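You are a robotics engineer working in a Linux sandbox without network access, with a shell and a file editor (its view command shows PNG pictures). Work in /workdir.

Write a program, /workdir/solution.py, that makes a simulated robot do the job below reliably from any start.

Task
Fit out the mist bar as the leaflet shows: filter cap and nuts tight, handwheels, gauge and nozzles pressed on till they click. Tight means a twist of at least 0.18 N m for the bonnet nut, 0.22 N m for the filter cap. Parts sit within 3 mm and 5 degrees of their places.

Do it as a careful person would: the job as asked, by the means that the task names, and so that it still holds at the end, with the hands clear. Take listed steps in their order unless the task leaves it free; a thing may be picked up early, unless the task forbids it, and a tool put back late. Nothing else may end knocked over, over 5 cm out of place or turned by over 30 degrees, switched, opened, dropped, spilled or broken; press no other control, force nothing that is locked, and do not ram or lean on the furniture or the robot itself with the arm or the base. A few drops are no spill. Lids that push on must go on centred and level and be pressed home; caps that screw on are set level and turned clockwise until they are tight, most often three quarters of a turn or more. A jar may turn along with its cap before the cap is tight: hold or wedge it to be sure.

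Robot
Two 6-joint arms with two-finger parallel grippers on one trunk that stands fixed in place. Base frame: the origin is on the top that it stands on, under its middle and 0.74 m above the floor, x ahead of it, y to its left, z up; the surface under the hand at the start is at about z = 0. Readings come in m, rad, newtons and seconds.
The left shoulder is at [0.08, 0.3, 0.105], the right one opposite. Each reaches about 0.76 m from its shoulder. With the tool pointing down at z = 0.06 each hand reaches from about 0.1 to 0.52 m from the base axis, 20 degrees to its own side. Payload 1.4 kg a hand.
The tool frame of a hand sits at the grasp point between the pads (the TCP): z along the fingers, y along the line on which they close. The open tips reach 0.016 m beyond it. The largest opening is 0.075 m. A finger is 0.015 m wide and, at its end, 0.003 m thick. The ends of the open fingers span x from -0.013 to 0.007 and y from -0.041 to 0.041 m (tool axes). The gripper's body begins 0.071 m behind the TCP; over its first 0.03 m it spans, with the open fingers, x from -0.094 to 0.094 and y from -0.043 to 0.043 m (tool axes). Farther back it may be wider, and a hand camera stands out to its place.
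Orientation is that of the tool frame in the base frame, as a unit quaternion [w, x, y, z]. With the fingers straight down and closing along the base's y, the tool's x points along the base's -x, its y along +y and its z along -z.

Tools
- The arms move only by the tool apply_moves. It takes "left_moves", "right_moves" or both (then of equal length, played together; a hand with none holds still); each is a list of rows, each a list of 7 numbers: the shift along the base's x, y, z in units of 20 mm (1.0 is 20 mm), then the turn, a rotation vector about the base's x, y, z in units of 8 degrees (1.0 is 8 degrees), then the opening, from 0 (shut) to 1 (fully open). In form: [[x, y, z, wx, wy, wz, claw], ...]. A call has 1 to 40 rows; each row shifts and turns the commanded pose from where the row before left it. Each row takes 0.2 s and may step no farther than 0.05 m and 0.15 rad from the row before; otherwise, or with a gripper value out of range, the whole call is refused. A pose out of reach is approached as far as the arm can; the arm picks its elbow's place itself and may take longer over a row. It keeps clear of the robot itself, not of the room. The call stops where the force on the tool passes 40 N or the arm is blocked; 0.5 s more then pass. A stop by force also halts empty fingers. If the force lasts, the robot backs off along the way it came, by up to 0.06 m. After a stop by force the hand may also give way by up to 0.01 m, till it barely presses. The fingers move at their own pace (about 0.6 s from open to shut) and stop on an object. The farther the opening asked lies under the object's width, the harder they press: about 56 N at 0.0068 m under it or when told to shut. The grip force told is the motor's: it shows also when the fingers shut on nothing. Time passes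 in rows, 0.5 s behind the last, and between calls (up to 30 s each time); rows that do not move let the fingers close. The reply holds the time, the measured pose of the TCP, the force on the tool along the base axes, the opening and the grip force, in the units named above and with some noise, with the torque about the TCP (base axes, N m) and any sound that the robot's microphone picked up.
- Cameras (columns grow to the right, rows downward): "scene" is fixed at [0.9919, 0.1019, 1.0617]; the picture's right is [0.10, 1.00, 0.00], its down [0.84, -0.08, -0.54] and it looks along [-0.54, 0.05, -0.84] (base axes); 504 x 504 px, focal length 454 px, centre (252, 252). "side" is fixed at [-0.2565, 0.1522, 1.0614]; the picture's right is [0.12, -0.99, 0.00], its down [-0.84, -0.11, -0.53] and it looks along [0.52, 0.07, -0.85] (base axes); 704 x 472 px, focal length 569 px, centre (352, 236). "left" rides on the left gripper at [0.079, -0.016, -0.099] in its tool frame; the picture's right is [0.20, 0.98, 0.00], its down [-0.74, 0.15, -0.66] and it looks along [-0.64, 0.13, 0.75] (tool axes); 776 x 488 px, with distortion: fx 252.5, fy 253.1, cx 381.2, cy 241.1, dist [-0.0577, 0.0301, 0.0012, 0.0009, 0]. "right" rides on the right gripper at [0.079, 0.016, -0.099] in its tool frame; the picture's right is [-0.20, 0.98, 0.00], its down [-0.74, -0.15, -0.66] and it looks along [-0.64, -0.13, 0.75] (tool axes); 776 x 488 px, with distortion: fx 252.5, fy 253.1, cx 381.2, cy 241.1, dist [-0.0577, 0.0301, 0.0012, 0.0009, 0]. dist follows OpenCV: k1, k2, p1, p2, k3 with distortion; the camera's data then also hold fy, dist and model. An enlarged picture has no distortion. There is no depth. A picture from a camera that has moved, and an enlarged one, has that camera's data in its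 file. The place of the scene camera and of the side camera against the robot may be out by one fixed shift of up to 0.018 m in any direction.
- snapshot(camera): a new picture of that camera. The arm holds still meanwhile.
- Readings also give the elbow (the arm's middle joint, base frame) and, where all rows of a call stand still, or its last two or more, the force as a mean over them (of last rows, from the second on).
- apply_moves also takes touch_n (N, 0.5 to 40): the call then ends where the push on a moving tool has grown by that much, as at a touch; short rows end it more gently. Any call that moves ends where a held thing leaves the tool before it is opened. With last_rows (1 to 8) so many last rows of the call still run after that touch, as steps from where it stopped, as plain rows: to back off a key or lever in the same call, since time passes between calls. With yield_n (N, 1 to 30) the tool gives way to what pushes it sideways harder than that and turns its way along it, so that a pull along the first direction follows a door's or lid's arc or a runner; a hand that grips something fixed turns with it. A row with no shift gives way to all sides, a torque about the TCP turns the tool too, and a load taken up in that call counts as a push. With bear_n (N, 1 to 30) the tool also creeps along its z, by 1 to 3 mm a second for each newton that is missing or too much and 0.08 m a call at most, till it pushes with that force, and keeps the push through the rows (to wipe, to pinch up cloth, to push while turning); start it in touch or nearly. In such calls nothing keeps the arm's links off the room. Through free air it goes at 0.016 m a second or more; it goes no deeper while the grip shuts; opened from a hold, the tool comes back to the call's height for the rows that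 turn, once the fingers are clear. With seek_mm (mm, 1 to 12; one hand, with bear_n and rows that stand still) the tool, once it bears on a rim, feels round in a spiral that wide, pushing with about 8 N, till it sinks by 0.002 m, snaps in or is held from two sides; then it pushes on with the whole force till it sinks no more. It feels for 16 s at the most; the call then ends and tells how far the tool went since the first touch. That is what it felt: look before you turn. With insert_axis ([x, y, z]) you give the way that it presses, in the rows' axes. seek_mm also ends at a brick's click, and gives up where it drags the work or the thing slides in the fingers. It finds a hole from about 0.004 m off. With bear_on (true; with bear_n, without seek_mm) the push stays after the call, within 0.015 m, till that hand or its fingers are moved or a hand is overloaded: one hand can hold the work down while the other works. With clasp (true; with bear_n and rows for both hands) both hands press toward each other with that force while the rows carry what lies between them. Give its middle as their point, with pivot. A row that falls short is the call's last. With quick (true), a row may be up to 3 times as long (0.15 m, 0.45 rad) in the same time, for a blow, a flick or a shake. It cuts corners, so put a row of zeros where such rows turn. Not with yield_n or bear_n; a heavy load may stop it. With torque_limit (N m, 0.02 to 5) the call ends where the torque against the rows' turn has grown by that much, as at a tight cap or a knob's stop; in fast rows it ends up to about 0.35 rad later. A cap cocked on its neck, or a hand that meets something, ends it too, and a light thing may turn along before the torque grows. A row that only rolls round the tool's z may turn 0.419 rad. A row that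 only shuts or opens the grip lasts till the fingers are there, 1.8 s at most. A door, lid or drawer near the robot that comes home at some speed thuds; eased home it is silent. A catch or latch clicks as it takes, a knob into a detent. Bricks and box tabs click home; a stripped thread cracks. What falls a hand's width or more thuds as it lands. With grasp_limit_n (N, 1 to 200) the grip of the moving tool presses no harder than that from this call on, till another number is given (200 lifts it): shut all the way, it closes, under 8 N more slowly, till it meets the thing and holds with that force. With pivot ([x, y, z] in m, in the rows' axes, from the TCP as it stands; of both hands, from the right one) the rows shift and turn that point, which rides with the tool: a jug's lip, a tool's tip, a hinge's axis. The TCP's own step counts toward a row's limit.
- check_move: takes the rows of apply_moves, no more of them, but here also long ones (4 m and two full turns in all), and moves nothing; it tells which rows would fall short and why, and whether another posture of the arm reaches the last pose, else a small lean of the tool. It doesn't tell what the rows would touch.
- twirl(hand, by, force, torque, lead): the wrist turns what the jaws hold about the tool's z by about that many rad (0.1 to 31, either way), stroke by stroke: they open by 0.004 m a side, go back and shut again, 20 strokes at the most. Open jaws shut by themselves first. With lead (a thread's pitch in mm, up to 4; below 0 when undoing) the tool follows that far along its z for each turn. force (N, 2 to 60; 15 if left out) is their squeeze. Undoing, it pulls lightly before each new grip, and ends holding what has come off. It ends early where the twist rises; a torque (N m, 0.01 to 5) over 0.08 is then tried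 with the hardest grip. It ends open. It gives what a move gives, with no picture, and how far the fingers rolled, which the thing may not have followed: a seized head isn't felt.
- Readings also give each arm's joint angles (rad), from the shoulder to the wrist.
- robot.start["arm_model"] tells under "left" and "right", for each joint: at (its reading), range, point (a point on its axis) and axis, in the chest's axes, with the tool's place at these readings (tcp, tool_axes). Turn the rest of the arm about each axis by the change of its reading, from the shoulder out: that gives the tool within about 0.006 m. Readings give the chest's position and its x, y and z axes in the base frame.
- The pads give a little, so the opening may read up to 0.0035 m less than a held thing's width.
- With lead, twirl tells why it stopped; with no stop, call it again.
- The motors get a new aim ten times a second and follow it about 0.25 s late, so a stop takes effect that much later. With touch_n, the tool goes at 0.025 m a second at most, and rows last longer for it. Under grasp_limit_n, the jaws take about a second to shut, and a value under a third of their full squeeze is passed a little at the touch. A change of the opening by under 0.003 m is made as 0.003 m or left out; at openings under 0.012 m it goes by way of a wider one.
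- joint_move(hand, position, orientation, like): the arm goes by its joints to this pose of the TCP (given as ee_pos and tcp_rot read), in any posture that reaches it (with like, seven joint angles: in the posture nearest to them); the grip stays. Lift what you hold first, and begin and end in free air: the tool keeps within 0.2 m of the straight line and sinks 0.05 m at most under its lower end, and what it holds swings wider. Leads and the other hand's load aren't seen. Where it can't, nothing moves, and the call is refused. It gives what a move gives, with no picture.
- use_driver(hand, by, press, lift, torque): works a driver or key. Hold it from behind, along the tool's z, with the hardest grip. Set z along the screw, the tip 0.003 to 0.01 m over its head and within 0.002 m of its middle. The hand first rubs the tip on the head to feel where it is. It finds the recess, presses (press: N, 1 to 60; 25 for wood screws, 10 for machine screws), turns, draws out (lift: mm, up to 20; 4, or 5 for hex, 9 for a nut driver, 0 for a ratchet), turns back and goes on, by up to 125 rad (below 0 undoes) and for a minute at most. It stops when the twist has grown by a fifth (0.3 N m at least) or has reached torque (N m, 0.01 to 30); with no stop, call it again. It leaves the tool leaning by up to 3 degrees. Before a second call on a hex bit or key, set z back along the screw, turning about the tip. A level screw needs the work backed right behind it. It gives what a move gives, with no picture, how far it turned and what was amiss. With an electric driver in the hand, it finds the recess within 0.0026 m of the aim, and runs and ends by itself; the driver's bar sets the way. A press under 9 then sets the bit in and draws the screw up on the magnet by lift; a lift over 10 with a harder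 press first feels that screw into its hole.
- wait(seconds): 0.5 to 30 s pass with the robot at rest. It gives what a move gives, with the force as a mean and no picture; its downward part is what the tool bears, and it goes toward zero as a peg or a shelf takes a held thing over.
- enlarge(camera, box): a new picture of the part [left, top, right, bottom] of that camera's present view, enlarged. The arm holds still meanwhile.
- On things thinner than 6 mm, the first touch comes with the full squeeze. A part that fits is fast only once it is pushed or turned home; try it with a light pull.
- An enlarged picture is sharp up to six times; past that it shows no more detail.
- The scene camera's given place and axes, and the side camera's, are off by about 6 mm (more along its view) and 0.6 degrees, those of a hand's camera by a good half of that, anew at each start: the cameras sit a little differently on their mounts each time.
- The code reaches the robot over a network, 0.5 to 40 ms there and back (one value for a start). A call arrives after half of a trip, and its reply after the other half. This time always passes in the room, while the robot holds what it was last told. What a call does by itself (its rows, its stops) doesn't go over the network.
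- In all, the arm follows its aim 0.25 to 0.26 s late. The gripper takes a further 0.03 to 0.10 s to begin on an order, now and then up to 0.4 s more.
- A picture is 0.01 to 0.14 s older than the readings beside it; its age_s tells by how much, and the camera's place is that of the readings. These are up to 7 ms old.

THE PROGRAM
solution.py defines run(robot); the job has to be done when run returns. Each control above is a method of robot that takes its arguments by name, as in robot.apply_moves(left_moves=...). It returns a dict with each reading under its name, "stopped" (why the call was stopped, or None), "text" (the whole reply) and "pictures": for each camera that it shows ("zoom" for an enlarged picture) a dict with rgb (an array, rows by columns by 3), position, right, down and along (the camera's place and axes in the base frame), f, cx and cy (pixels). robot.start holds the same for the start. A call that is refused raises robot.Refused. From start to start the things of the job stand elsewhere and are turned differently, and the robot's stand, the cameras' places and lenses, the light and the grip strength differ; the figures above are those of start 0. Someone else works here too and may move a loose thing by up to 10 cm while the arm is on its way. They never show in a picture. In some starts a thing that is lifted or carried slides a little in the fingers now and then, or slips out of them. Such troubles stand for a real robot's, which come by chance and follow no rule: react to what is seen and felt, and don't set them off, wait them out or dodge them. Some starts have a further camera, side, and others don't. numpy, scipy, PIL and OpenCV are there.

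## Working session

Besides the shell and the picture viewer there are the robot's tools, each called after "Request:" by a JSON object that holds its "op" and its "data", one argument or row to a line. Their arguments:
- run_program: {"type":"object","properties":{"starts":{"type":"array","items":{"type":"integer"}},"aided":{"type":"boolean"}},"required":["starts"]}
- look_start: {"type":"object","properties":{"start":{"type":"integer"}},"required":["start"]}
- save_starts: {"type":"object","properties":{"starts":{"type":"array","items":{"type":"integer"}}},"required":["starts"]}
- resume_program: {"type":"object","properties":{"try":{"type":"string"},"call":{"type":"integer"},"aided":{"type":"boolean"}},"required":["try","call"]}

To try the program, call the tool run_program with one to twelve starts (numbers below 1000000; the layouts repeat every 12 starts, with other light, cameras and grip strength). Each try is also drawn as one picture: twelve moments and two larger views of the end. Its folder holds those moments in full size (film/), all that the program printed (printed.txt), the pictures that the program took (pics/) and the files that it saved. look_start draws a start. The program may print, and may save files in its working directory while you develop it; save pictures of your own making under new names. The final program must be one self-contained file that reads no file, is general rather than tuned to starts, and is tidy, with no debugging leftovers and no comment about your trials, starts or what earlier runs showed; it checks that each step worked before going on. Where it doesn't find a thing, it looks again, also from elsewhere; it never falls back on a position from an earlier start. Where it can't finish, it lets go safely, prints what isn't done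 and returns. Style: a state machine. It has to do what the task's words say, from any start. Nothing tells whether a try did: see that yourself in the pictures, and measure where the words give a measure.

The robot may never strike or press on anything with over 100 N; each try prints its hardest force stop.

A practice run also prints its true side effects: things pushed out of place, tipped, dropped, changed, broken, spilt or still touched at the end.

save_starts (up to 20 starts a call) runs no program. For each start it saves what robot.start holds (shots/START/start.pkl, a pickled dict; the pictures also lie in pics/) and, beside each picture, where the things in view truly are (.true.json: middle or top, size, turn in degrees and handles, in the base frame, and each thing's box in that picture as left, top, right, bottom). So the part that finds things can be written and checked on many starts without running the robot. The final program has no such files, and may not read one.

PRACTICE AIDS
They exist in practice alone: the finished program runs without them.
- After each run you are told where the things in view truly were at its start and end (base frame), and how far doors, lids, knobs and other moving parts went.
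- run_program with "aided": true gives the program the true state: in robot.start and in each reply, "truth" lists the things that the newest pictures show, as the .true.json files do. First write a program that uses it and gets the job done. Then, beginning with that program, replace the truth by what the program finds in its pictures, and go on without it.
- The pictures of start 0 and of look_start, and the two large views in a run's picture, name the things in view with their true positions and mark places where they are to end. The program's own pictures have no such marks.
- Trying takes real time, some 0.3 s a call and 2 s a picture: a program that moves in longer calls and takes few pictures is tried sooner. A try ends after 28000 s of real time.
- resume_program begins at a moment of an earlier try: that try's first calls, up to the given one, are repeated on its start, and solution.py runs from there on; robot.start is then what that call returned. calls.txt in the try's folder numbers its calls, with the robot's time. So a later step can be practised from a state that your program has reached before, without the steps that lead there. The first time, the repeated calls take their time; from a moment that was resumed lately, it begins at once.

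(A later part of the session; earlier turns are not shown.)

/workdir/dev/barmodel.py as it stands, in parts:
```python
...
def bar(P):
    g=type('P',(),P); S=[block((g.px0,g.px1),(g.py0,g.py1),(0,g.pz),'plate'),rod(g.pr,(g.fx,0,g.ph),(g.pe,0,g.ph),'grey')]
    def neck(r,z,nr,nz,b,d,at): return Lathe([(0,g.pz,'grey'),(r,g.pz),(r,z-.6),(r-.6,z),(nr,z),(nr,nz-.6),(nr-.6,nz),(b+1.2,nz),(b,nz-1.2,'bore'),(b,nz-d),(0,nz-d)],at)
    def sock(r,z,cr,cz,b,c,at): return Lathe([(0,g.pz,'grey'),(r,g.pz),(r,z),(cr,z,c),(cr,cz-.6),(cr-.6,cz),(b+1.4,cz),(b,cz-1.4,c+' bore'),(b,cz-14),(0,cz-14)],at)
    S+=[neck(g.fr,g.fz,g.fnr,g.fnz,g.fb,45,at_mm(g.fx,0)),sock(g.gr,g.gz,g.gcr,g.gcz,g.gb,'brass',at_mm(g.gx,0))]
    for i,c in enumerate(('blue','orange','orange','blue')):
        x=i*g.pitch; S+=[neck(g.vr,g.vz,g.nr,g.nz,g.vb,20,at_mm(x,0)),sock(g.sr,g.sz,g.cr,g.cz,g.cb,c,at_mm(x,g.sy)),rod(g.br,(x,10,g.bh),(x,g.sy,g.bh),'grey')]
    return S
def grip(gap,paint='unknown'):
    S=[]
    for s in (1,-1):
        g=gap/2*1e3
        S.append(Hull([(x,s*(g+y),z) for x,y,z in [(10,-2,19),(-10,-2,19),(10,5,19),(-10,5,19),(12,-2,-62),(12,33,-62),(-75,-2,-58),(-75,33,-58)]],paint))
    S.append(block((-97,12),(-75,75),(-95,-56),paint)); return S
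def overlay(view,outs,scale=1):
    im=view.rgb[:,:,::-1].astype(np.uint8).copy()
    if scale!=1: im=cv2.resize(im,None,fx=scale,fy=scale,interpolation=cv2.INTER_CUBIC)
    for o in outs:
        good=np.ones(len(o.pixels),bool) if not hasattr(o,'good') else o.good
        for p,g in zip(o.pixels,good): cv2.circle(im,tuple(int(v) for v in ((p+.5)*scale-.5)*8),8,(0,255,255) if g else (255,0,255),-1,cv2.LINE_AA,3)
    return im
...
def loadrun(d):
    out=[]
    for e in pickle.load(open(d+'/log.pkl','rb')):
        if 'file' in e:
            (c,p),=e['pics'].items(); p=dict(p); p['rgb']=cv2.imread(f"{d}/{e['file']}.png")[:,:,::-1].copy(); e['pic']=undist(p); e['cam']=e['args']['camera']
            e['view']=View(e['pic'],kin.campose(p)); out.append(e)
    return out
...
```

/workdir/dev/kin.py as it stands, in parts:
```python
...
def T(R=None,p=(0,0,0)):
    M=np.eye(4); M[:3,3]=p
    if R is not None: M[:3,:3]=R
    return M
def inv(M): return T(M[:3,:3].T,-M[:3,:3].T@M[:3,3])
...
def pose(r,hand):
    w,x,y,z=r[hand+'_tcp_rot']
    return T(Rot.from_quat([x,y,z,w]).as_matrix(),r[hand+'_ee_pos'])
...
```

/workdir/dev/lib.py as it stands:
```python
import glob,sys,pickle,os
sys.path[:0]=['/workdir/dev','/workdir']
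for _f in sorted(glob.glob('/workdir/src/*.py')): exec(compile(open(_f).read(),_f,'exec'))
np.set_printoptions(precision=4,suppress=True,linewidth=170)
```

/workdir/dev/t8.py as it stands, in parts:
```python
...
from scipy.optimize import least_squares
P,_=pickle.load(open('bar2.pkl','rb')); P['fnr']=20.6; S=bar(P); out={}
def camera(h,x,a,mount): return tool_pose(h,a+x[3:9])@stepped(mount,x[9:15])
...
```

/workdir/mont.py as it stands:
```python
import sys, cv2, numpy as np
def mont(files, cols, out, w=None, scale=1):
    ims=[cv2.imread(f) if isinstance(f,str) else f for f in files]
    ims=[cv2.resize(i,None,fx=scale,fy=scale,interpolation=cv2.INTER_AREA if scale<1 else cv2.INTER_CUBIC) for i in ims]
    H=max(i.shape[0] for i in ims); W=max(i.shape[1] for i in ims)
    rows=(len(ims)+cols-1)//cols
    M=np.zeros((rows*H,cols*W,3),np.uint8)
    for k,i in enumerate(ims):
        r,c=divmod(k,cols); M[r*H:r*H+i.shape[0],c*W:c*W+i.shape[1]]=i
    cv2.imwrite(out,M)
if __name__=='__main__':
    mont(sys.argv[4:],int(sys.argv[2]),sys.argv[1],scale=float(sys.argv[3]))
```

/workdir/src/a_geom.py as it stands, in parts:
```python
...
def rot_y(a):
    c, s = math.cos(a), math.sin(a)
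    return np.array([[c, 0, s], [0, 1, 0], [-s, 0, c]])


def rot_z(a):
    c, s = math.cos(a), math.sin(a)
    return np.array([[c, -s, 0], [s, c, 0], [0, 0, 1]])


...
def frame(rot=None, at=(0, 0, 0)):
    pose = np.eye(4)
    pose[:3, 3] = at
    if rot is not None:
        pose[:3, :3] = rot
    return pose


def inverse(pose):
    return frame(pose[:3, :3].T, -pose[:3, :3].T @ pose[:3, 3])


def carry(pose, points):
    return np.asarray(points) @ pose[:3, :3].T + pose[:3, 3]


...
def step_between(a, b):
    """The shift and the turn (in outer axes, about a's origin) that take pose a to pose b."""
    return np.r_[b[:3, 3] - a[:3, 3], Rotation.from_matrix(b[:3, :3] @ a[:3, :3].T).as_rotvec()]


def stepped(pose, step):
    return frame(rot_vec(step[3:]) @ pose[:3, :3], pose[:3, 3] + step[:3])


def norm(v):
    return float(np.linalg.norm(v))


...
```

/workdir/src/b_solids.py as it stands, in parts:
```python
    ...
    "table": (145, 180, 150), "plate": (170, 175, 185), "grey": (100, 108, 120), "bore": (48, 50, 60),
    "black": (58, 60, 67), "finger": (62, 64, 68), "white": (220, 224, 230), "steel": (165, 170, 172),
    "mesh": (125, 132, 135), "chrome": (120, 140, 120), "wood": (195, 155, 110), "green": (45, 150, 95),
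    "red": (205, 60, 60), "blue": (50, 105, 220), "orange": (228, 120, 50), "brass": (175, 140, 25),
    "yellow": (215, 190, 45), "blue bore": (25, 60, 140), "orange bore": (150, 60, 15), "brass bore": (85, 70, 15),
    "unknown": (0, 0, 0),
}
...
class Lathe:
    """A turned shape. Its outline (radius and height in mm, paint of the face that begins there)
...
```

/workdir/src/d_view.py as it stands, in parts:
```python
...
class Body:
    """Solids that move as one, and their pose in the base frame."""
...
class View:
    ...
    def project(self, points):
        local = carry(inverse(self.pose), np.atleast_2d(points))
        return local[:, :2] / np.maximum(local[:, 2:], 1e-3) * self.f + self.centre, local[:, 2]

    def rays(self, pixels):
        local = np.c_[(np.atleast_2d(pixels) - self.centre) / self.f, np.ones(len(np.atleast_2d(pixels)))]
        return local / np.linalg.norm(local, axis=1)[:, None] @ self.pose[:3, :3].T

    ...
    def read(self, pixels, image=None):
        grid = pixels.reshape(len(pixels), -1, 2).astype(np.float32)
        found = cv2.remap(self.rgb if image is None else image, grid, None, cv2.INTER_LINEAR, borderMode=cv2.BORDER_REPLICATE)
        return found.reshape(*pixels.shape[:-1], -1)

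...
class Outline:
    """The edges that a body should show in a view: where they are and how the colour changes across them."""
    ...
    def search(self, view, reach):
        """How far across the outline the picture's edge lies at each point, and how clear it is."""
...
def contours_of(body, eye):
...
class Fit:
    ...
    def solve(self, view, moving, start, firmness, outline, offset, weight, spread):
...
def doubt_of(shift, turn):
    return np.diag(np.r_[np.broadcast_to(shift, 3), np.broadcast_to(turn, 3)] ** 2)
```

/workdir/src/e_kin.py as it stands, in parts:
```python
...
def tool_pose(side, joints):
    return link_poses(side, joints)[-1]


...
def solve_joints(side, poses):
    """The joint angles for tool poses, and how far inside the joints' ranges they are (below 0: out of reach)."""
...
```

View /workdir/v/m.png

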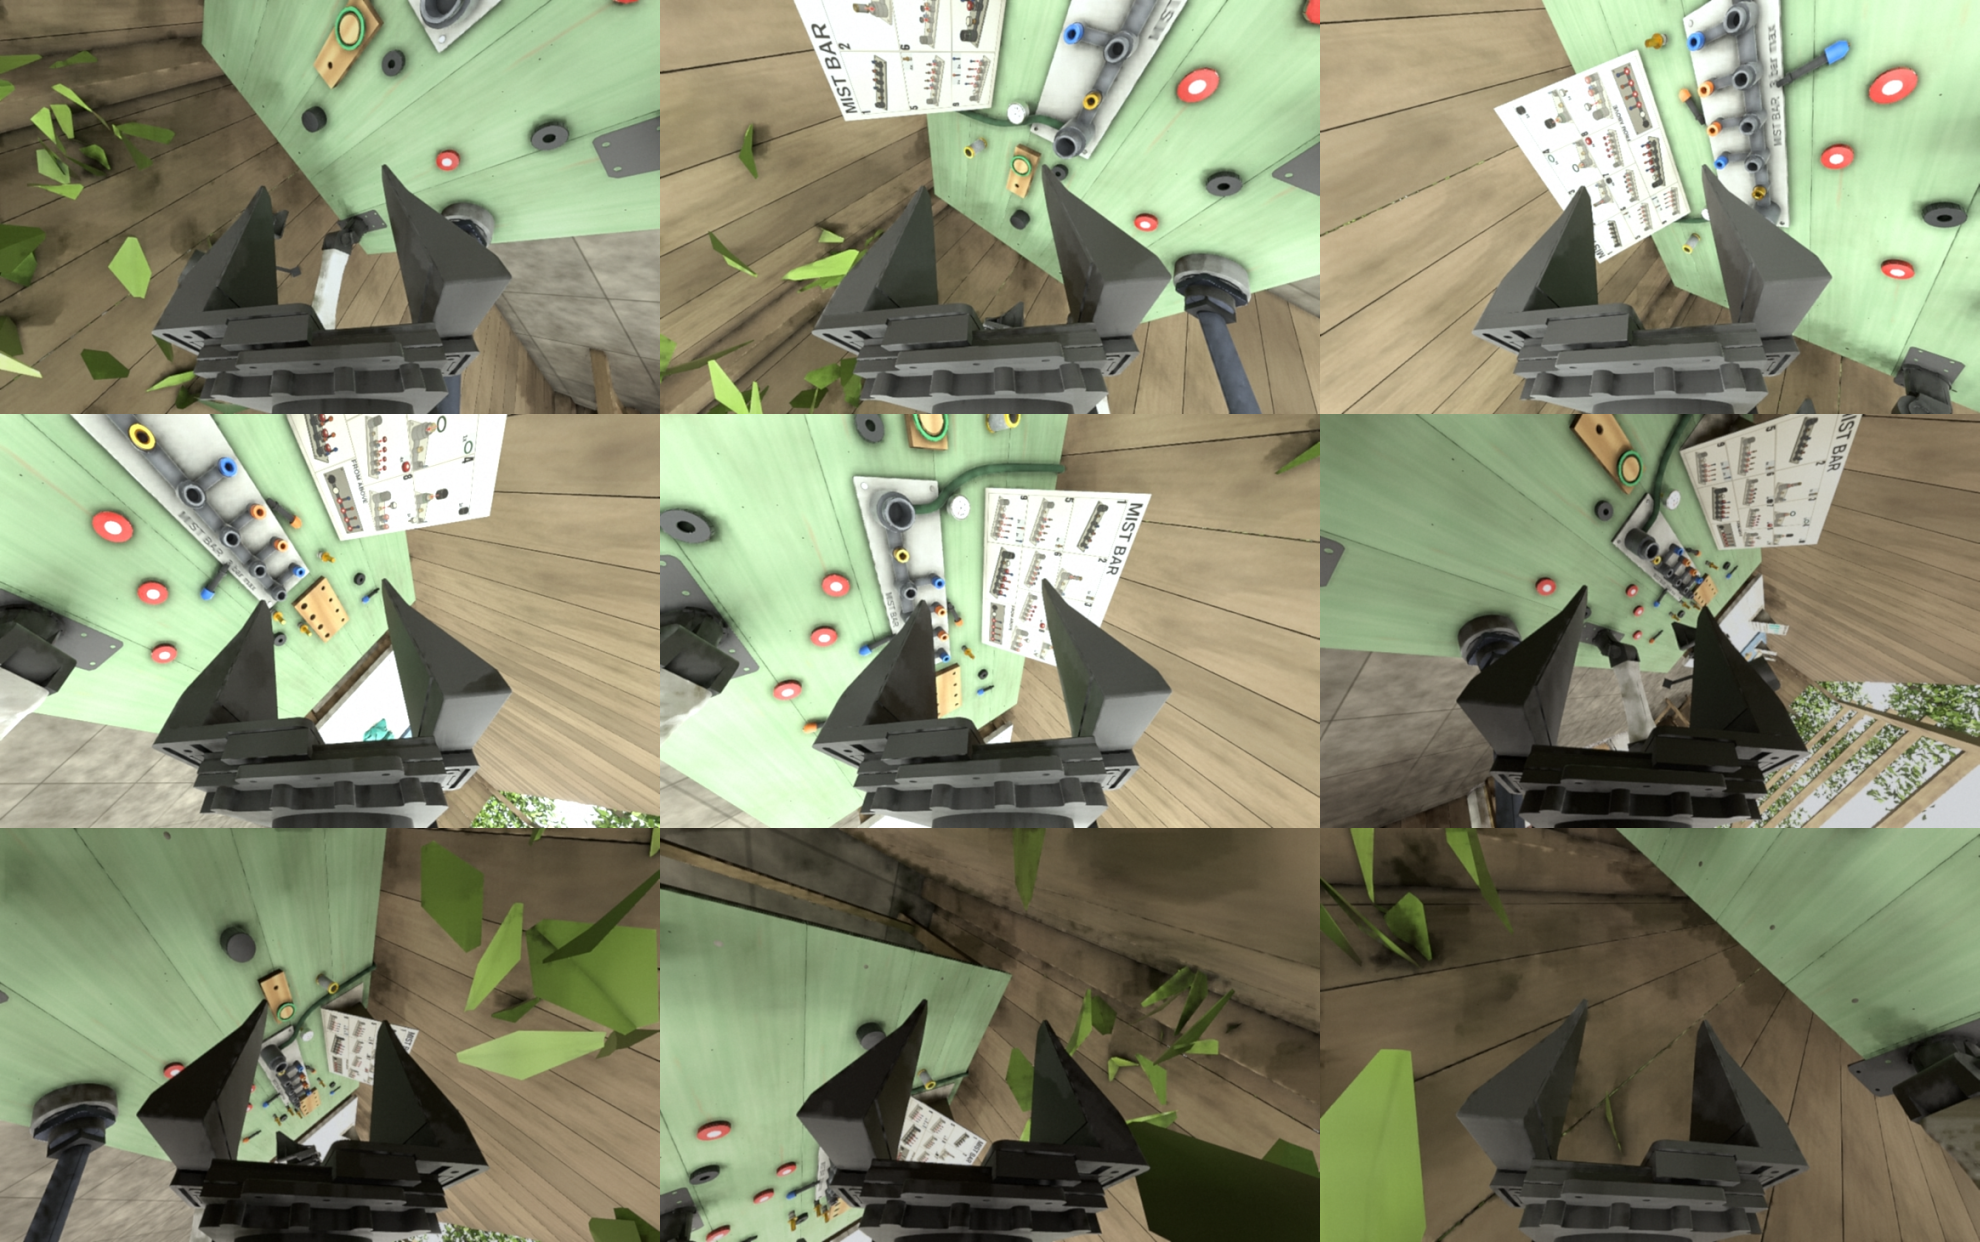

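```bash
cd /workdir
cd dev && cat > t10.py <<'E'
from barmodel import *
O=pickle.load(open('id8.pkl','rb')); P,_=pickle.load(open('bar2.pkl','rb')); P['fnr']=20.6; S=bar(P)
def calibrated(run,s):
    h,x,mount,_=O[s]; B=frame(rot_z(x[2]),(x[0],x[1],0)); E={e['file']:e for e in loadrun(f'/workdir/runs/{run}_start{s}')}
    for e in E.values():
        if e['cam']==h:
            q=solve_joints(h,e['view'].pose@inverse(mount))[0]; lag=solve_joints(h,e['cmd'][h])[0]-q; q=q+x[3:9]-np.sign(lag)*[.0035,.001,.0004,.001,.001,.0016]
            e['view'].pose=inverse(B)@tool_pose(h,q)@stepped(mount,x[9:15]); e['G']=[Body(grip(.075),inverse(B)@tool_pose(h,q))]
    return E,B
if __name__=='__main__':
    E,B=calibrated('009',3)
    for k in range(5):
        e=E[f'sv_right_{k}']; f=Fit(e['view'],Body(S,np.eye(4)),e['G'],doubt_of(.003,.005),.004); print(k,f.match,step_between(np.eye(4),f.pose)*1e3)
        if f.match>.5: e['view'].pose=inverse(f.pose)@e['view'].pose
    def tri(obs):
        A=np.zeros((3,3));b=np.zeros(3)
        for k,uv in obs:
            v=E[f'sv_right_{k}']['view']; d=v.rays(np.array(uv,float))[0]; M=np.eye(3)-np.outer(d,d); A+=M; b+=M@v.pose[:3,3]
        return np.linalg.solve(A,b)
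    c=[tri(o) for o in ([(4,(383.5,87)),(2,(435,264.7)),(1,(389.4,124.7))],[(4,(577.6,94)),(2,(328,309)),(1,(218.8,141))],[(4,(378.8,267)),(2,(373,60)),(3,(401,148))],[(2,(204.7,127)),(3,(578.8,122.4))])]
    print(np.array(c),norm(c[0]-c[2]),norm(c[0]-c[1]),norm(c[3]-c[2]))
    out=[]
    for k,z in ((4,0.0),(3,.02),(1,.02),(0,.02)):
        v=E[f'sv_right_{k}']['view']; xx,yy=np.meshgrid(np.arange(-.5,.55,.0011),np.arange(.38,-.1,-.0011)); uv=v.project(np.c_[xx.ravel(),yy.ravel(),np.full(xx.size,z)])[0].reshape(*xx.shape,2)
        im=cv2.remap(v.rgb[:,:,::-1],uv.astype(np.float32),None,cv2.INTER_CUBIC).clip(0,255).astype(np.uint8)
        for x in np.arange(-.5,.55,.05):
            cv2.putText(im,'%d'%round(x*100),(int((x+.5)/.0011)-8,12),0,.4,(0,0,255))
            for y in np.arange(-.1,.38,.05): cv2.circle(im,(int((x+.5)/.0011),int((.38-y)/.0011)),1,(255,0,255),-1); cv2.putText(im,'%d'%round(y*100),(0,int((.38-y)/.0011)+4),0,.4,(0,0,255))
        out.append(im)
    mont(out,2,'/workdir/v/m.png')
E
rm -f ../v/m.png; python t10.py
```

```text
0 0.667990036966164 [ 1.3505 -0.9684 -0.0483  0.3964 -0.2204 -0.0062]
1 0.8690882325040701 [-2.8239  2.6259  1.581  -0.7754  0.5001 -0.9236]
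2 0.7904602230892864 [-0.3008  5.1138  0.4577  0.9632  0.5378  0.7281]
3 0.8388696170152855 [ 2.3096  5.6511  3.1536  0.9228  1.5493 -5.1472]
4 0.8050197327429374 [-4.2098  4.176   1.4924  0.1419  5.7741 -3.7171]
[[-0.1641  0.1791  0.0487]
 [-0.1716  0.3571  0.2616]
 [ 0.245   0.2106  0.0024]
 [ 0.2456  0.3503  0.268 ]] 0.4128833497955095 0.277622045701351 0.3002054947474414
```

View /workdir/v/m.png

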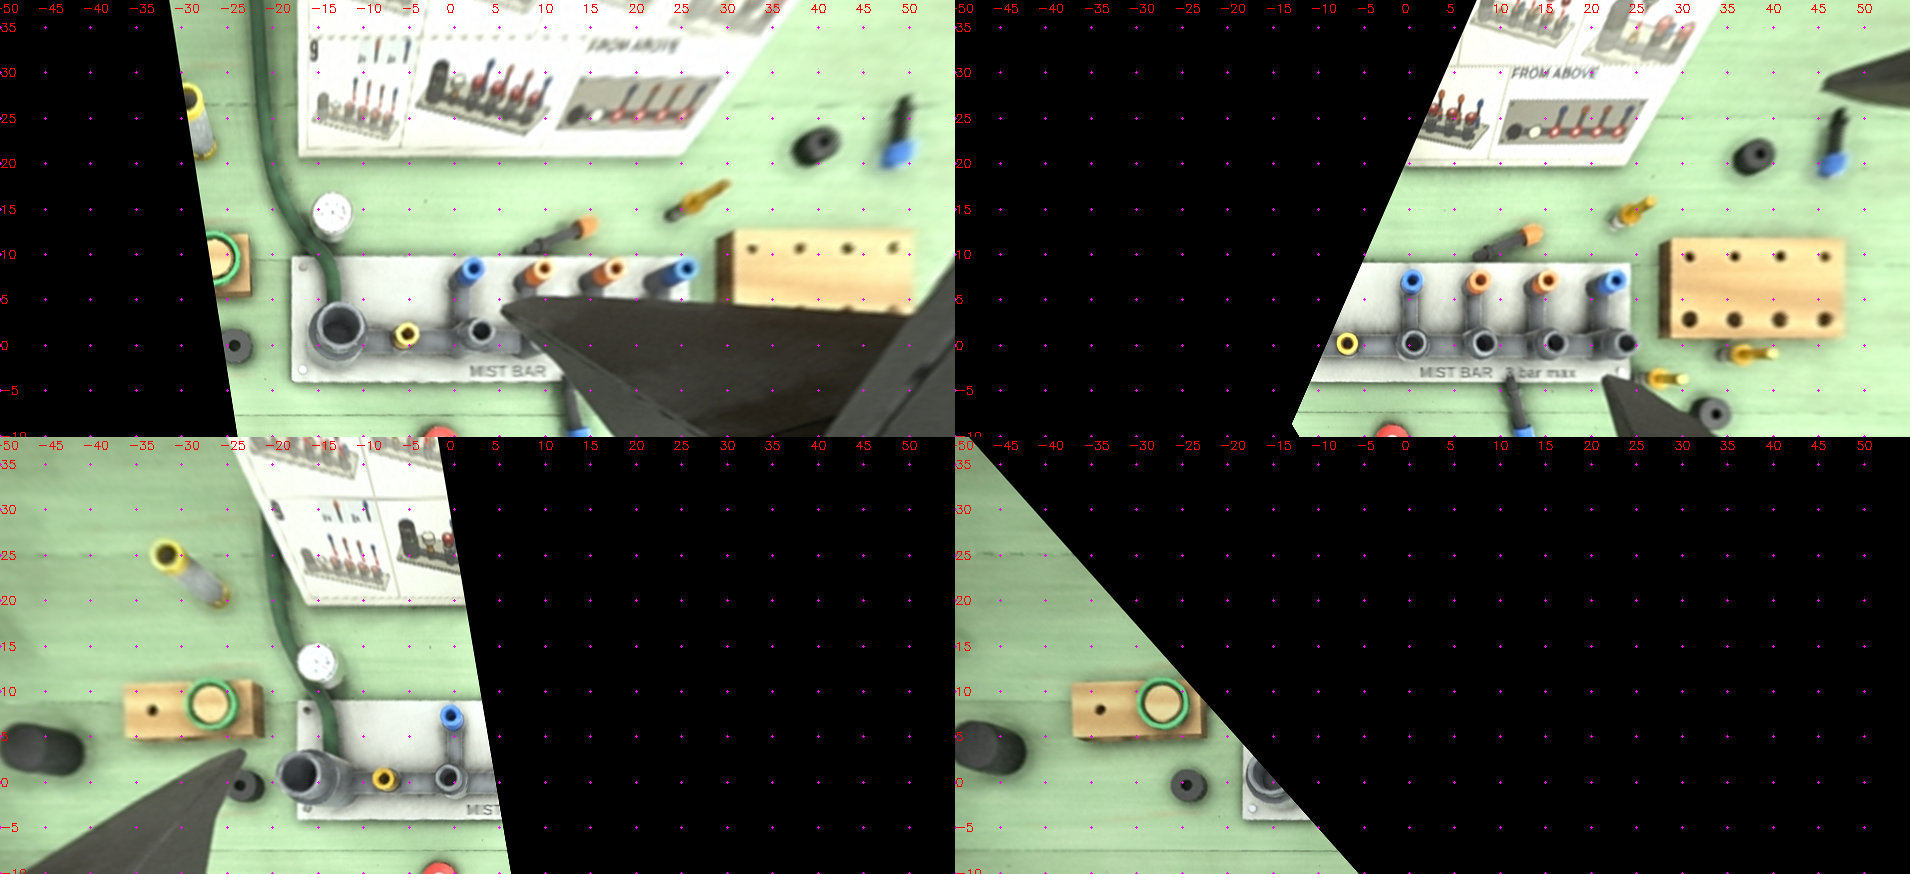

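```bash
cd /workdir/dev && cat > shapes.py <<'E'
from barmodel import *
from t10 import calibrated
def G(P): return type('P',(),P)
def cart(P):
    g=G(P); return [Lathe([(0,0,'steel'),(g.r-1,0),(g.r,1),(g.r,g.o1,'rubber'),(g.r,g.o1+g.ow,'steel'),(g.r,g.o2,'rubber'),(g.r,g.o2+g.ow,'steel'),(g.r,g.f0,'brass'),(g.fr,g.f0),(g.fr,g.f1),(g.s,g.f1),(g.s,g.h-g.c),(g.s-g.c,g.h),(0,g.h)])]
def screen(P):
    g=G(P); return [Lathe([(0,0,'yellow'),(g.r-.5,0),(g.r,.5),(g.r,g.a),(g.m,g.a,'mesh'),(g.m,g.b,'yellow'),(g.r,g.b),(g.r,g.h-.5),(g.r-.5,g.h),(g.i,g.h,'brass bore'),(g.i,g.h-8),(0,g.h-8)])]
def nut(P):
    g=G(P); return [Lathe([(0,0,'black'),(g.r,0),(g.r,g.h-g.c),(g.r-g.c,g.h),(g.i,g.h),(g.i,g.h-3,'unknown'),(0,g.h-3)])]
def wheel(P):
    g=G(P); return [Lathe([(0,0,'red'),(g.r,0),(g.r,g.h-g.c),(g.r-g.c,g.h),(g.i,g.h,'white'),(0,g.h)])]
def noz(c):
    def f(P):
        g=G(P); return [Lathe([(0,0,'black'),(g.p-1,0),(g.p,1),(g.p,g.f0),(g.fr,g.f0),(g.fr,g.f1),(g.s,g.f2),(g.s,g.h0,c),(g.hr,g.h0),(g.hr,g.h1),(g.tr,g.h2),(g.t,g.h2,'brass'),(g.t-.5,g.h),(0,g.h)])]
    return f
def ring(P):
    g=G(P); return [Lathe([(g.i+.5,28,'green'),(g.r-.5,28),(g.r,28.5),(g.r,33.5),(g.r-.5,34),(g.i+.5,34),(g.i,33.5),(g.i,28.5),(g.i+.5,28)]),Lathe([(0,g.z,'wood'),(g.a,g.z),(g.a,28),(g.b,28),(g.b,g.t-g.c),(g.b-g.c,g.t),(0,g.t)]),Lathe([(0,0,'unknown'),(45,0),(45,19),(0,19)])]
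def cap(P):
    g=G(P); return [Lathe([(0,0,'black'),(g.r,0),(g.r,g.h-g.c),(g.r-g.c,g.h),(0,g.h)])]
def gauge(P):
    g=G(P); return [Lathe([(0,0,'brass'),(g.p-1,0),(g.p,1),(g.p,g.a),(g.x,g.a),(g.x,g.b,'chrome'),(g.r,g.b),(g.r,g.h-g.c,'bore'),(g.r-g.c,g.h),(g.d,g.h,'white'),(0,g.h)])]
def refine2(P,keys,build,items,reach,prior=3.0):
    nk=len(keys); A=[];b=[];W=[]; S0=build(P); Sd=[build({**P,k:P[k]+0.01}) for k in keys]; n=nk+6*len(items); H0=np.zeros((n,n)); g0=np.zeros(n); H0[:nk,:nk]=np.eye(nk)/prior**2
    for i,(v,M,others,M0,doubt) in enumerate(items):
        gi=nk+6*i; F=np.linalg.inv(doubt); H0[gi:gi+6,gi:gi+6]=F; g0[gi:gi+6]=-F@step_between(M0,M)
        o=Outline(v,Body(S0,M),others,4.0)
        if len(o.index)<10: continue
        sc=v.f/np.median(v.project(o.points)[1]); off,clear=o.search(v,max(2,reach*MM*sc)); J=np.zeros((len(off),n)); eye=v.pose[:3,3]; n0=len(contours_of(Body(S0,M),eye)[0])
        for k in range(nk):
            pts=contours_of(Body(Sd[k],M),eye)[0]
            if len(pts)!=n0: continue
            dp=pts[o.index]-o.points; dp[np.linalg.norm(dp,axis=1)>1e-4]=0; J[:,k]=((v.project(o.points+dp)[0]-o.pixels)*o.across).sum(1)/0.01
        for k in range(6):
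            s=np.zeros(6); s[k]=1e-5; J[:,gi+k]=((v.project(carry(stepped(M,s)@inverse(M),o.points))[0]-o.pixels)*o.across).sum(1)/1e-5
        A.append(J);b.append(off);W.append(clear*o.weight*.3)
    A=np.concatenate(A);b=np.concatenate(b);W=np.concatenate(W); x=np.zeros(n)
    for sp in (4,3,2,1.5,1,1,1):
        w=W/(1+((b-A@x)/sp)**2)**1.5; H=A.T@(A*w[:,None])+H0; x=np.linalg.solve(H,A.T@(w*b)+g0)
    for k,d in zip(keys,x): P[k]=round(float(P[k]+d),3)
    for i,it in enumerate(items): it[1]=stepped(it[1],x[nk+6*i:][:6])
    r=b-A@x; return 'in %.2f med %.2f'%((W*(abs(r)<1)).sum()/len(W)/.3,np.median(abs(r[W>.15]))),dict(zip(keys,np.sqrt(np.diag(np.linalg.inv(H)))[:nk].round(2).tolist()))
def crop(it,S,size=300):
    v,M,others=it[:3]; o=Outline(v,Body(S,M),others,9.0); off,clear=o.search(v,3); o.good=(clear>.3)&(abs(off)<1.2); im=overlay(v,[o]); c=(o.pixels.max(0)+o.pixels.min(0))/2; r=np.ptp(o.pixels,axis=0).max()/2+20
    return cv2.resize(cv2.getRectSubPix(im,(int(2*r),int(2*r)),tuple(map(float,c))),(size,size),interpolation=cv2.INTER_AREA)
E
sed -i 's/"unknown": (0, 0, 0),/"rubber": (25, 25, 28), "hose": (45, 85, 60), "paper": (225, 225, 220), "unknown": (0, 0, 0),/' ../src/b_solids.py
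cat > t11.py <<'E'
from shapes import *
R={k:calibrated(*k) for k in (('008',0),('008',3),('008',8),('009',3),('005',0))}
def part(name,build,P,fixed,extra=()):
    items=[]; doubt=doubt_of([.004,.004,.0007],[.004,.004,.001])
    for (run,s),(E,B) in R.items():
        for f,e in E.items():
            t=e.get('thing') if f.startswith('p_'+name) else dict(extra).get(f) if run=='005' else None
            if t is None: continue
            M=inverse(B)@frame(None,(*t['centre'][:2],0)); best=None
            if name=='nozzle':
                c=inverse(B)@np.r_[t['centre'],1]; fits=[]
                for yaw in np.arange(0,360,15)*DEG:
                    Rm=rot_z(yaw)@rot_y(87.5*DEG); M=frame(Rm,c[:3]-Rm[:,2]*.04); fits.append(Fit(e['view'],Body(build(P),M),e['G'],doubt_of([.004,.004,.001],[.03,.03,.15]),.005))
                f1=max(fits,key=lambda f:f.points); doubt=doubt_of([.004,.004,.001],[.03,.03,.15]); M=f1.pose
            else: f1=Fit(e['view'],Body(build(P),M),e['G'],doubt*[3,3,1,1,1,1],.012 if name in('cap','gauge') else .005); M[:2,3]=f1.pose[:2,3]
            if f1.match>.2: items.append([e['view'],f1.pose,e['G'],M,doubt])
    for reach in (3,2,1.5,1,.7,.5): r=refine2(P,[k for k in P if k not in fixed],build,items,reach)
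    print(name,len(items),r[0],{k:(round(v,2),r[1].get(k)) for k,v in P.items()}); ims.extend(crop(it,build(P),240) for it in items[:4]); return P
ims=[]; T=lambda *c:dict(centre=c)
part('cartridge',cart,dict(r=8,o1=5,ow=1.6,o2=17,f0=24,fr=11.5,f1=27,s=6,c=1,h=58),['h'])
part('screen',screen,dict(r=15.5,a=6,m=14.6,b=55,i=11.5,h=62),['h'])
part('nut',nut,dict(r=17.7,h=16,c=.6,i=6.7),['c'],{'z_nut':T(.292,.164,.008)})
part('handwheel',wheel,dict(r=18.7,h=15,c=.6,i=8),['c'],{'z_wheel':T(.428,.277,.008)})
part('nozzle',noz('blue'),dict(p=5,f0=16,fr=8,f1=20,f2=22,s=6,h0=58,hr=10,h1=73,tr=5,h2=78,t=2.6,h=80),['h'],{'z_noz':T(.189,.042,.009)})
part('ring',ring,dict(i=21.8,r=27.5,z=20,a=25,b=18,t=34,c=1),['z','c'],{'z_ring':T(.75,.312,.031)})
part('cap',cap,dict(r=26,h=38,c=1),['c'],{'z_cap':T(.676,.382,0),'f_cap':T(.676,.382,0)})
part('gauge',gauge,dict(p=5,a=16,x=7.5,b=28,r=20,h=46,c=1,d=18.5),['c'],{'z_gauge':T(.742,.448,0),'z_cap':T(.742,.448,0),'f_gauge':T(.742,.448,0)})
mont(ims,8,'/workdir/v/m.png')
E
rm -f ../v/m.png; python t11.py
```

```text
cartridge 6 in 0.78 med 0.23 {'r': (8.01, 0.06), 'o1': (6.48, 0.43), 'ow': (1.91, 0.07), 'o2': (18.37, 0.38), 'f0': (25.53, 0.36), 'fr': (11.25, 0.05), 'f1': (28.77, 0.35), 's': (5.84, 0.04), 'c': (1.46, 0.3), 'h': (58, None)}
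screen 4 in 0.67 med 0.42 {'r': (15.38, 0.04), 'a': (7.04, 0.13), 'm': (14.57, 0.05), 'b': (55.42, 0.09), 'i': (11.28, 0.04), 'h': (62, None)}
nut 4 in 0.77 med 0.39 {'r': (18.21, 0.05), 'h': (14.59, 0.16), 'c': (0.6, None), 'i': (6.7, 3.0)}
handwheel 4 in 0.59 med 0.29 {'r': (18.88, 0.07), 'h': (14.75, 0.12), 'c': (0.6, None), 'i': (8.03, 0.03)}
nozzle 3 in 0.45 med 0.30 {'p': (4.96, 0.08), 'f0': (14.51, 0.37), 'fr': (8.11, 0.09), 'f1': (14.54, 0.35), 'f2': (18.49, 0.58), 's': (5.87, 0.06), 'h0': (59.29, 0.26), 'hr': (10.17, 0.08), 'h1': (73.58, 0.31), 'tr': (5.12, 0.31), 'h2': (79.81, 0.2), 't': (5.17, 0.33), 'h': (80, None)}
ring 3 in 0.49 med 0.41 {'i': (21.49, 0.11), 'r': (26.91, 0.14), 'z': (20, None), 'a': (25.0, 3.0), 'b': (18.82, 0.22), 't': (33.05, 0.17), 'c': (1, None)}
cap 2 in 0.69 med 0.42 {'r': (27.07, 0.16), 'h': (34.43, 0.26), 'c': (1, None)}
gauge 3 in 0.74 med 0.30 {'p': (4.55, 0.1), 'a': (15.39, 0.25), 'x': (7.89, 0.11), 'b': (29.4, 0.19), 'r': (20.81, 0.1), 'h': (46.73, 0.2), 'c': (1, None), 'd': (18.52, 0.13)}
```

View /workdir/v/m.png

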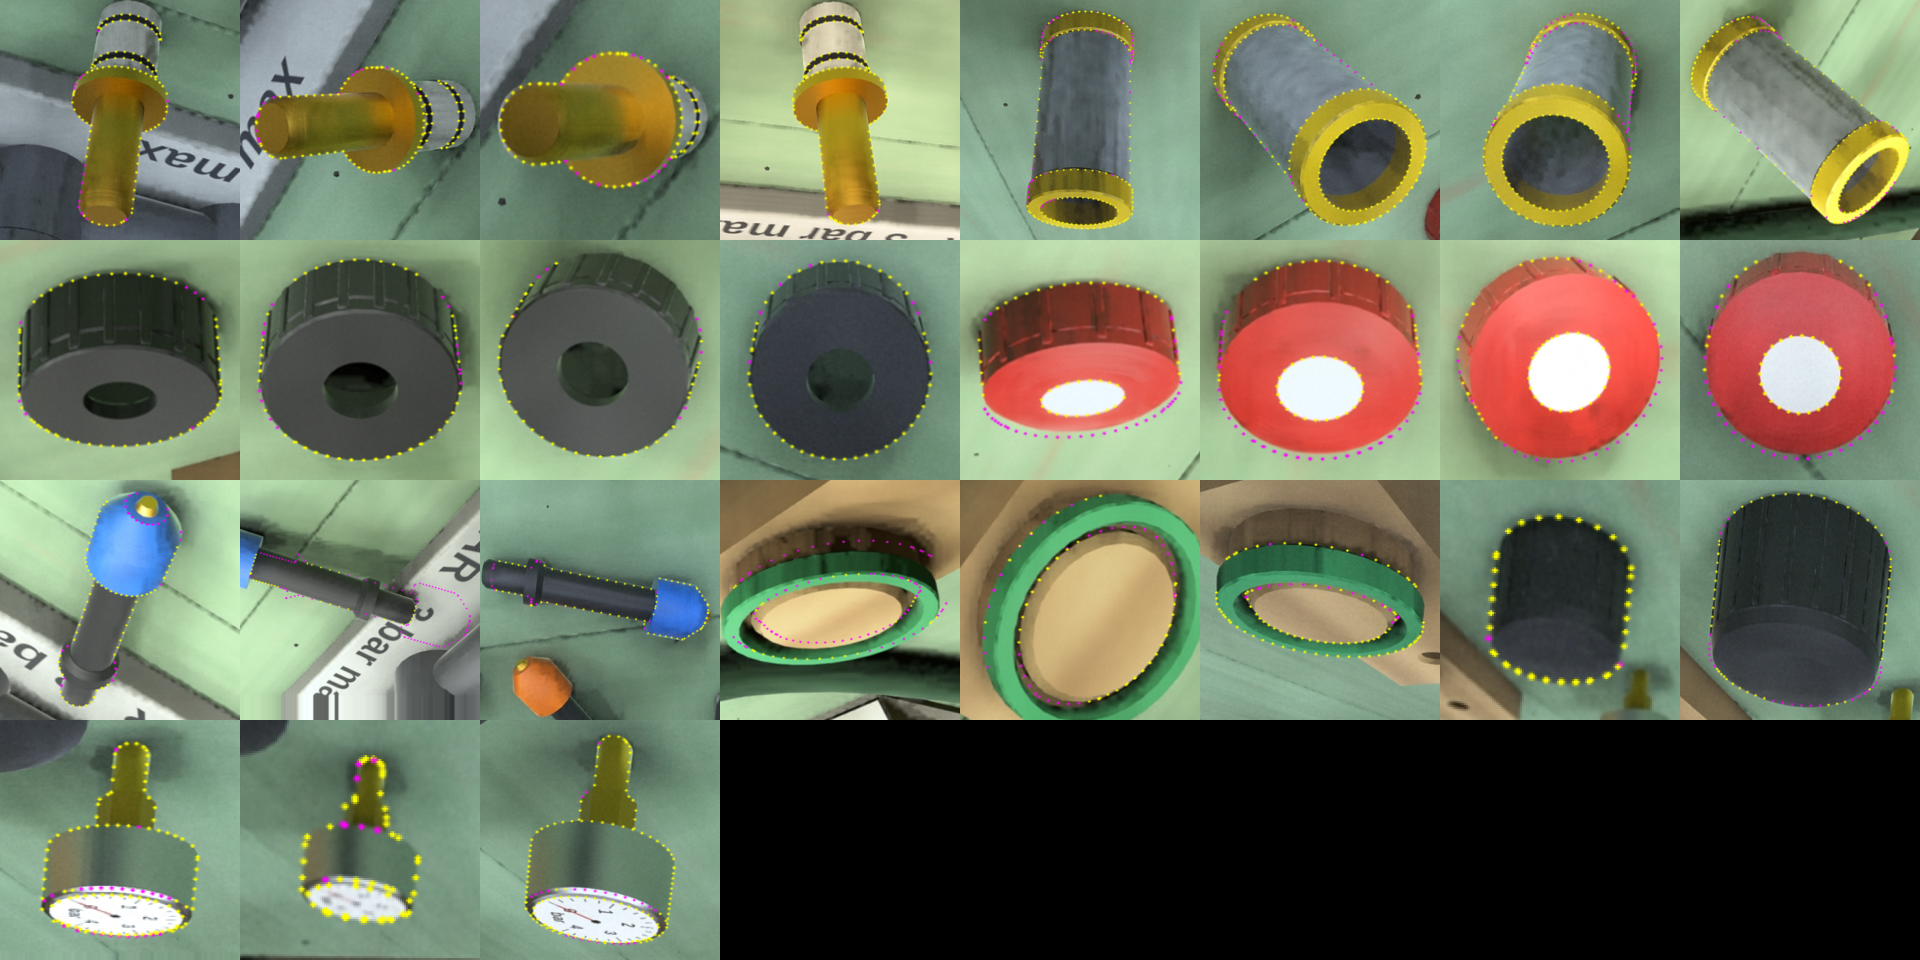

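```bash
cd /workdir/dev && sed -i 's/"rubber": (25, 25, 28),/"rubber": (25, 25, 28), "black top": (80, 80, 88), "red side": (140, 45, 35), "green side": (25, 95, 55), "dark wood": (120, 95, 65),\n    /; s/"black": (58, 60, 67)/"black": (48, 52, 53)/; s/"red": (205, 60, 60)/"red": (220, 65, 65)/; s/"green": (45, 150, 95)/"green": (60, 170, 110)/' ../src/b_solids.py && cat >> shapes.py <<'E'
def nut(P):
    g=G(P); return [Lathe([(0,0,'black'),(g.r,0),(g.r,g.a),(g.t,g.a),(g.t,g.e,'black top'),(g.i,g.h,'black'),(g.i,g.h-3,'unknown'),(0,g.h-3)])]
def wheel(P):
    g=G(P); return [Lathe([(0,0,'red side'),(g.r,0),(g.r,g.a),(g.t,g.a),(g.t,g.e,'red'),(g.i,g.h,'white'),(0,g.h)])]
def cap(P):
    g=G(P); return [Lathe([(0,0,'black'),(g.r,0),(g.r,g.a),(g.t,g.a),(g.t,g.e,'black top'),(0,g.h)])]
def ring(P):
    g=G(P); return [Lathe([(g.i,28,'green side'),(g.r,28),(g.r,g.h,'green'),(g.i,g.h,'green side'),(g.i,28)]),Lathe([(0,g.z,'dark wood'),(g.a,g.z),(g.a,28),(g.b,28),(g.b,g.t-g.c,'wood'),(g.b-g.c,g.t),(0,g.t)]),Lathe([(0,0,'unknown'),(45,0),(45,19),(0,19)])]
def gauge(P):
    g=G(P); return [Lathe([(0,0,'brass'),(g.p-1,0),(g.p,1),(g.p,g.a),(g.x,g.a),(g.x,g.b,'chrome'),(g.r,g.b),(g.r,g.e,'grey'),(g.d,g.h,'white'),(0,g.h)])]
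E
python - <<'E'
s=open('t11.py').read()
s=s[:s.index("part('cartridge'")]
s=s.replace("Rm=rot_z(yaw)@rot_y(87.5*DEG)","Rm=rot_z(yaw)@rot_y(t.get('tilt',87.5)*DEG)").replace("f1=max(fits,key=lambda f:f.points)","f1=max(fits,key=lambda f:f.points*f.match)")
s=s.replace("items[:4])","items[:4])").replace("240","320")
s+='''
part('nut',nut,dict(r=18,a=11,t=17.7,e=15,h=16,i=6.7),['a'],{'z_nut':T(.292,.164,.008)})
part('handwheel',wheel,dict(r=18.8,a=10,t=18.4,e=13,h=15,i=8),['a'],{'z_wheel':T(.428,.277,.008)})
part('nozzle',noz('blue'),dict(p=5,f0=14,fr=8,f1=18,f2=20,s=6,h0=59,hr=10,h1=73,tr=5,h2=78,t=2.6,h=80),['h'],{'z_noz':T(.189,.042,.009)})
part('ring',ring,dict(i=21.8,r=27.5,z=20,a=25,b=18.5,t=34,c=1,h=34),['z','c','a'],{'z_ring':T(.75,.312,.031)})
part('cap',cap,dict(r=27,a=29,t=26.6,e=34,h=35),['a'],{'z_cap':T(.676,.382,0),'f_cap':T(.676,.382,0)})
part('gauge',gauge,dict(p=5,a=16,x=7.5,b=29,r=20.5,e=45,h=46.5,d=18.5),[],{'z_gauge':T(.742,.448,0),'z_cap':T(.742,.448,0)})
mont(ims,6,'/workdir/v/m.png')
'''
open('t12.py','w').write(s)
E
rm -f ../v/m.png; python t12.py
```

```text
nut 3 in 0.65 med 0.37 {'r': (18.25, 0.06), 'a': (11, None), 't': (17.87, 0.06), 'e': (14.55, 0.14), 'h': (15.05, 0.18), 'i': (6.59, 0.09)}
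handwheel 4 in 0.80 med 0.24 {'r': (19.06, 0.07), 'a': (10, None), 't': (18.92, 0.05), 'e': (12.34, 0.12), 'h': (14.64, 0.12), 'i': (8.03, 0.03)}
nozzle 4 in 0.33 med 0.26 {'p': (4.91, 0.08), 'f0': (12.6, 0.24), 'fr': (7.99, 0.09), 'f1': (16.96, 0.37), 'f2': (18.99, 0.5), 's': (5.83, 0.06), 'h0': (59.91, 0.22), 'hr': (10.02, 0.07), 'h1': (73.75, 0.32), 'tr': (5.09, 0.35), 'h2': (79.89, 0.19), 't': (5.34, 0.35), 'h': (80, None)}
ring 2 in 0.72 med 0.40 {'i': (22.95, 0.09), 'r': (26.73, 0.13), 'z': (20, None), 'a': (25, None), 'b': (17.76, 0.08), 't': (34.09, 0.11), 'c': (1, None), 'h': (34.1, 0.1)}
cap 2 in 0.79 med 0.30 {'r': (27.2, 0.15), 'a': (29, None), 't': (25.75, 0.16), 'e': (34.63, 0.19), 'h': (35.0, 3.0)}
gauge 2 in 0.81 med 0.30 {'p': (4.55, 0.1), 'a': (15.38, 0.25), 'x': (7.89, 0.11), 'b': (29.4, 0.2), 'r': (20.81, 0.11), 'e': (45.89, 0.23), 'h': (46.7, 0.22), 'd': (18.49, 0.14)}
```

View /workdir/v/m.png

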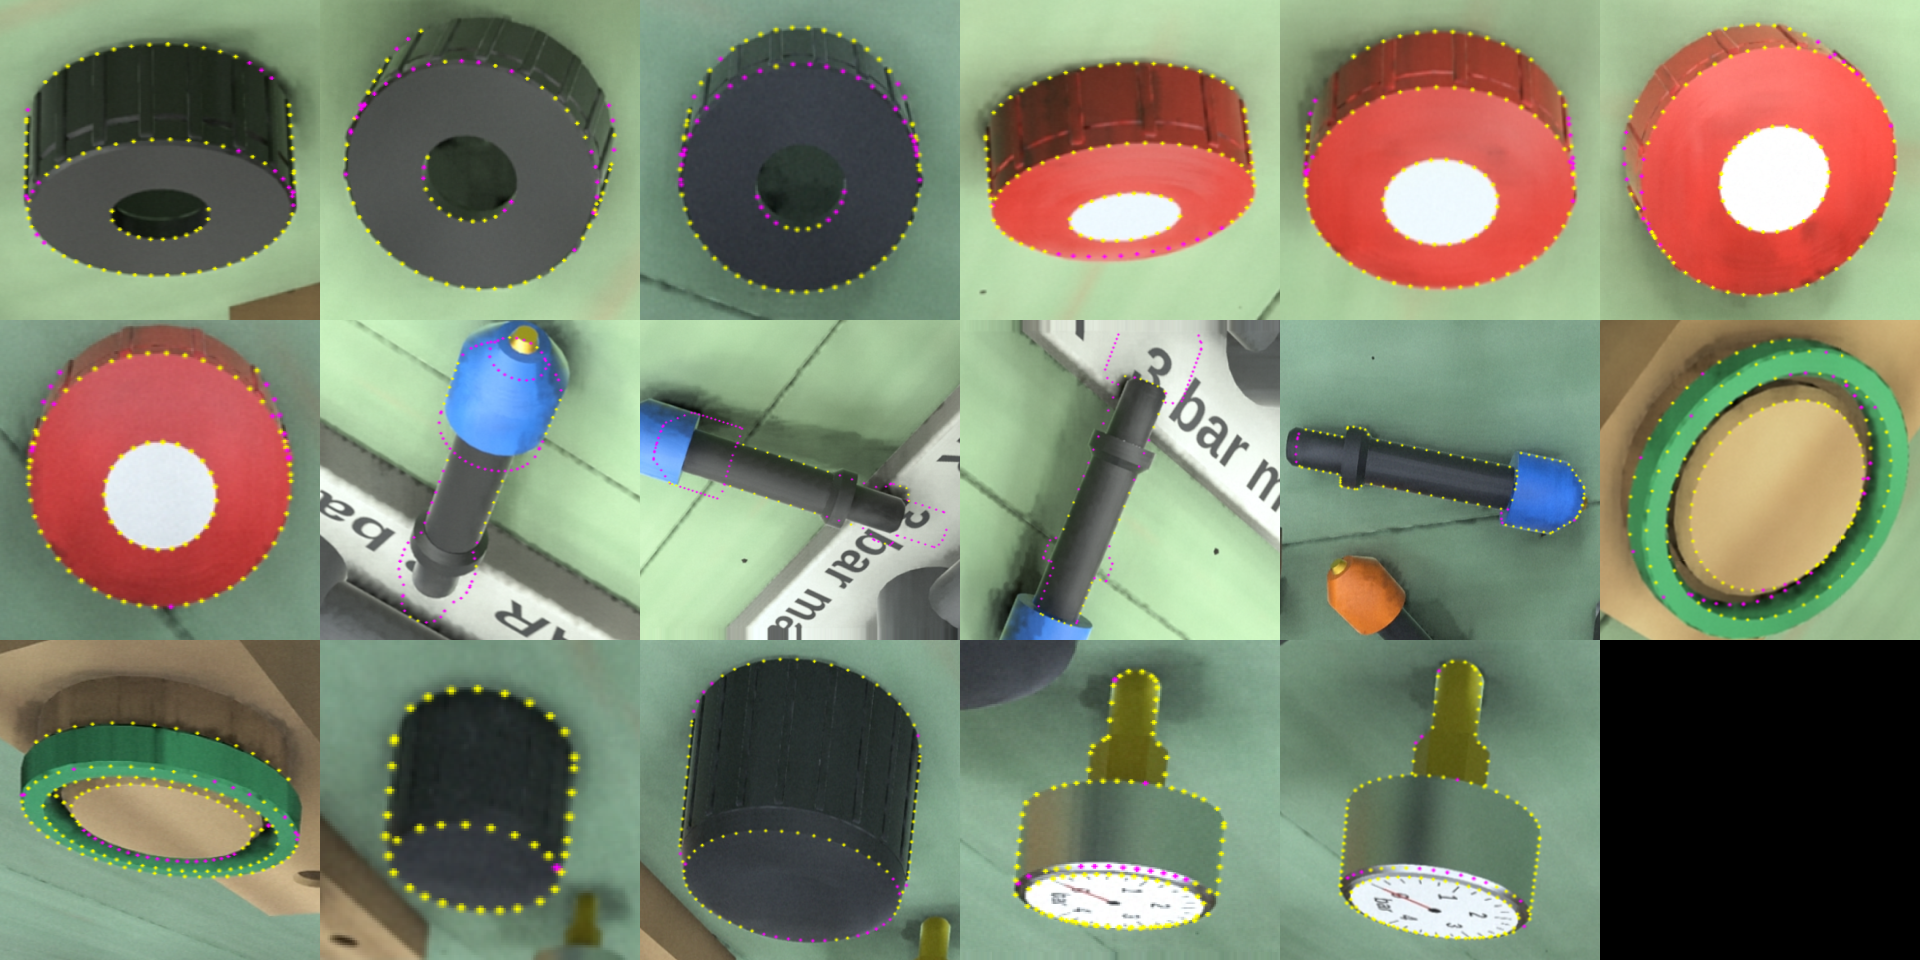

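```bash
cd /workdir && rm -f v/m.png && python - <<'E'
import cv2,numpy as np
from mont import mont
mont([(255*(cv2.imread(f'runs/008_start{s}/fin_{h}_{o}.png')/255.)**.6).astype(np.uint8) for s,h in ((3,'right'),(0,'left')) for o in (1,.5,.15)],3,'v/m.png',scale=.85)
E
```

```text
(no output)
```

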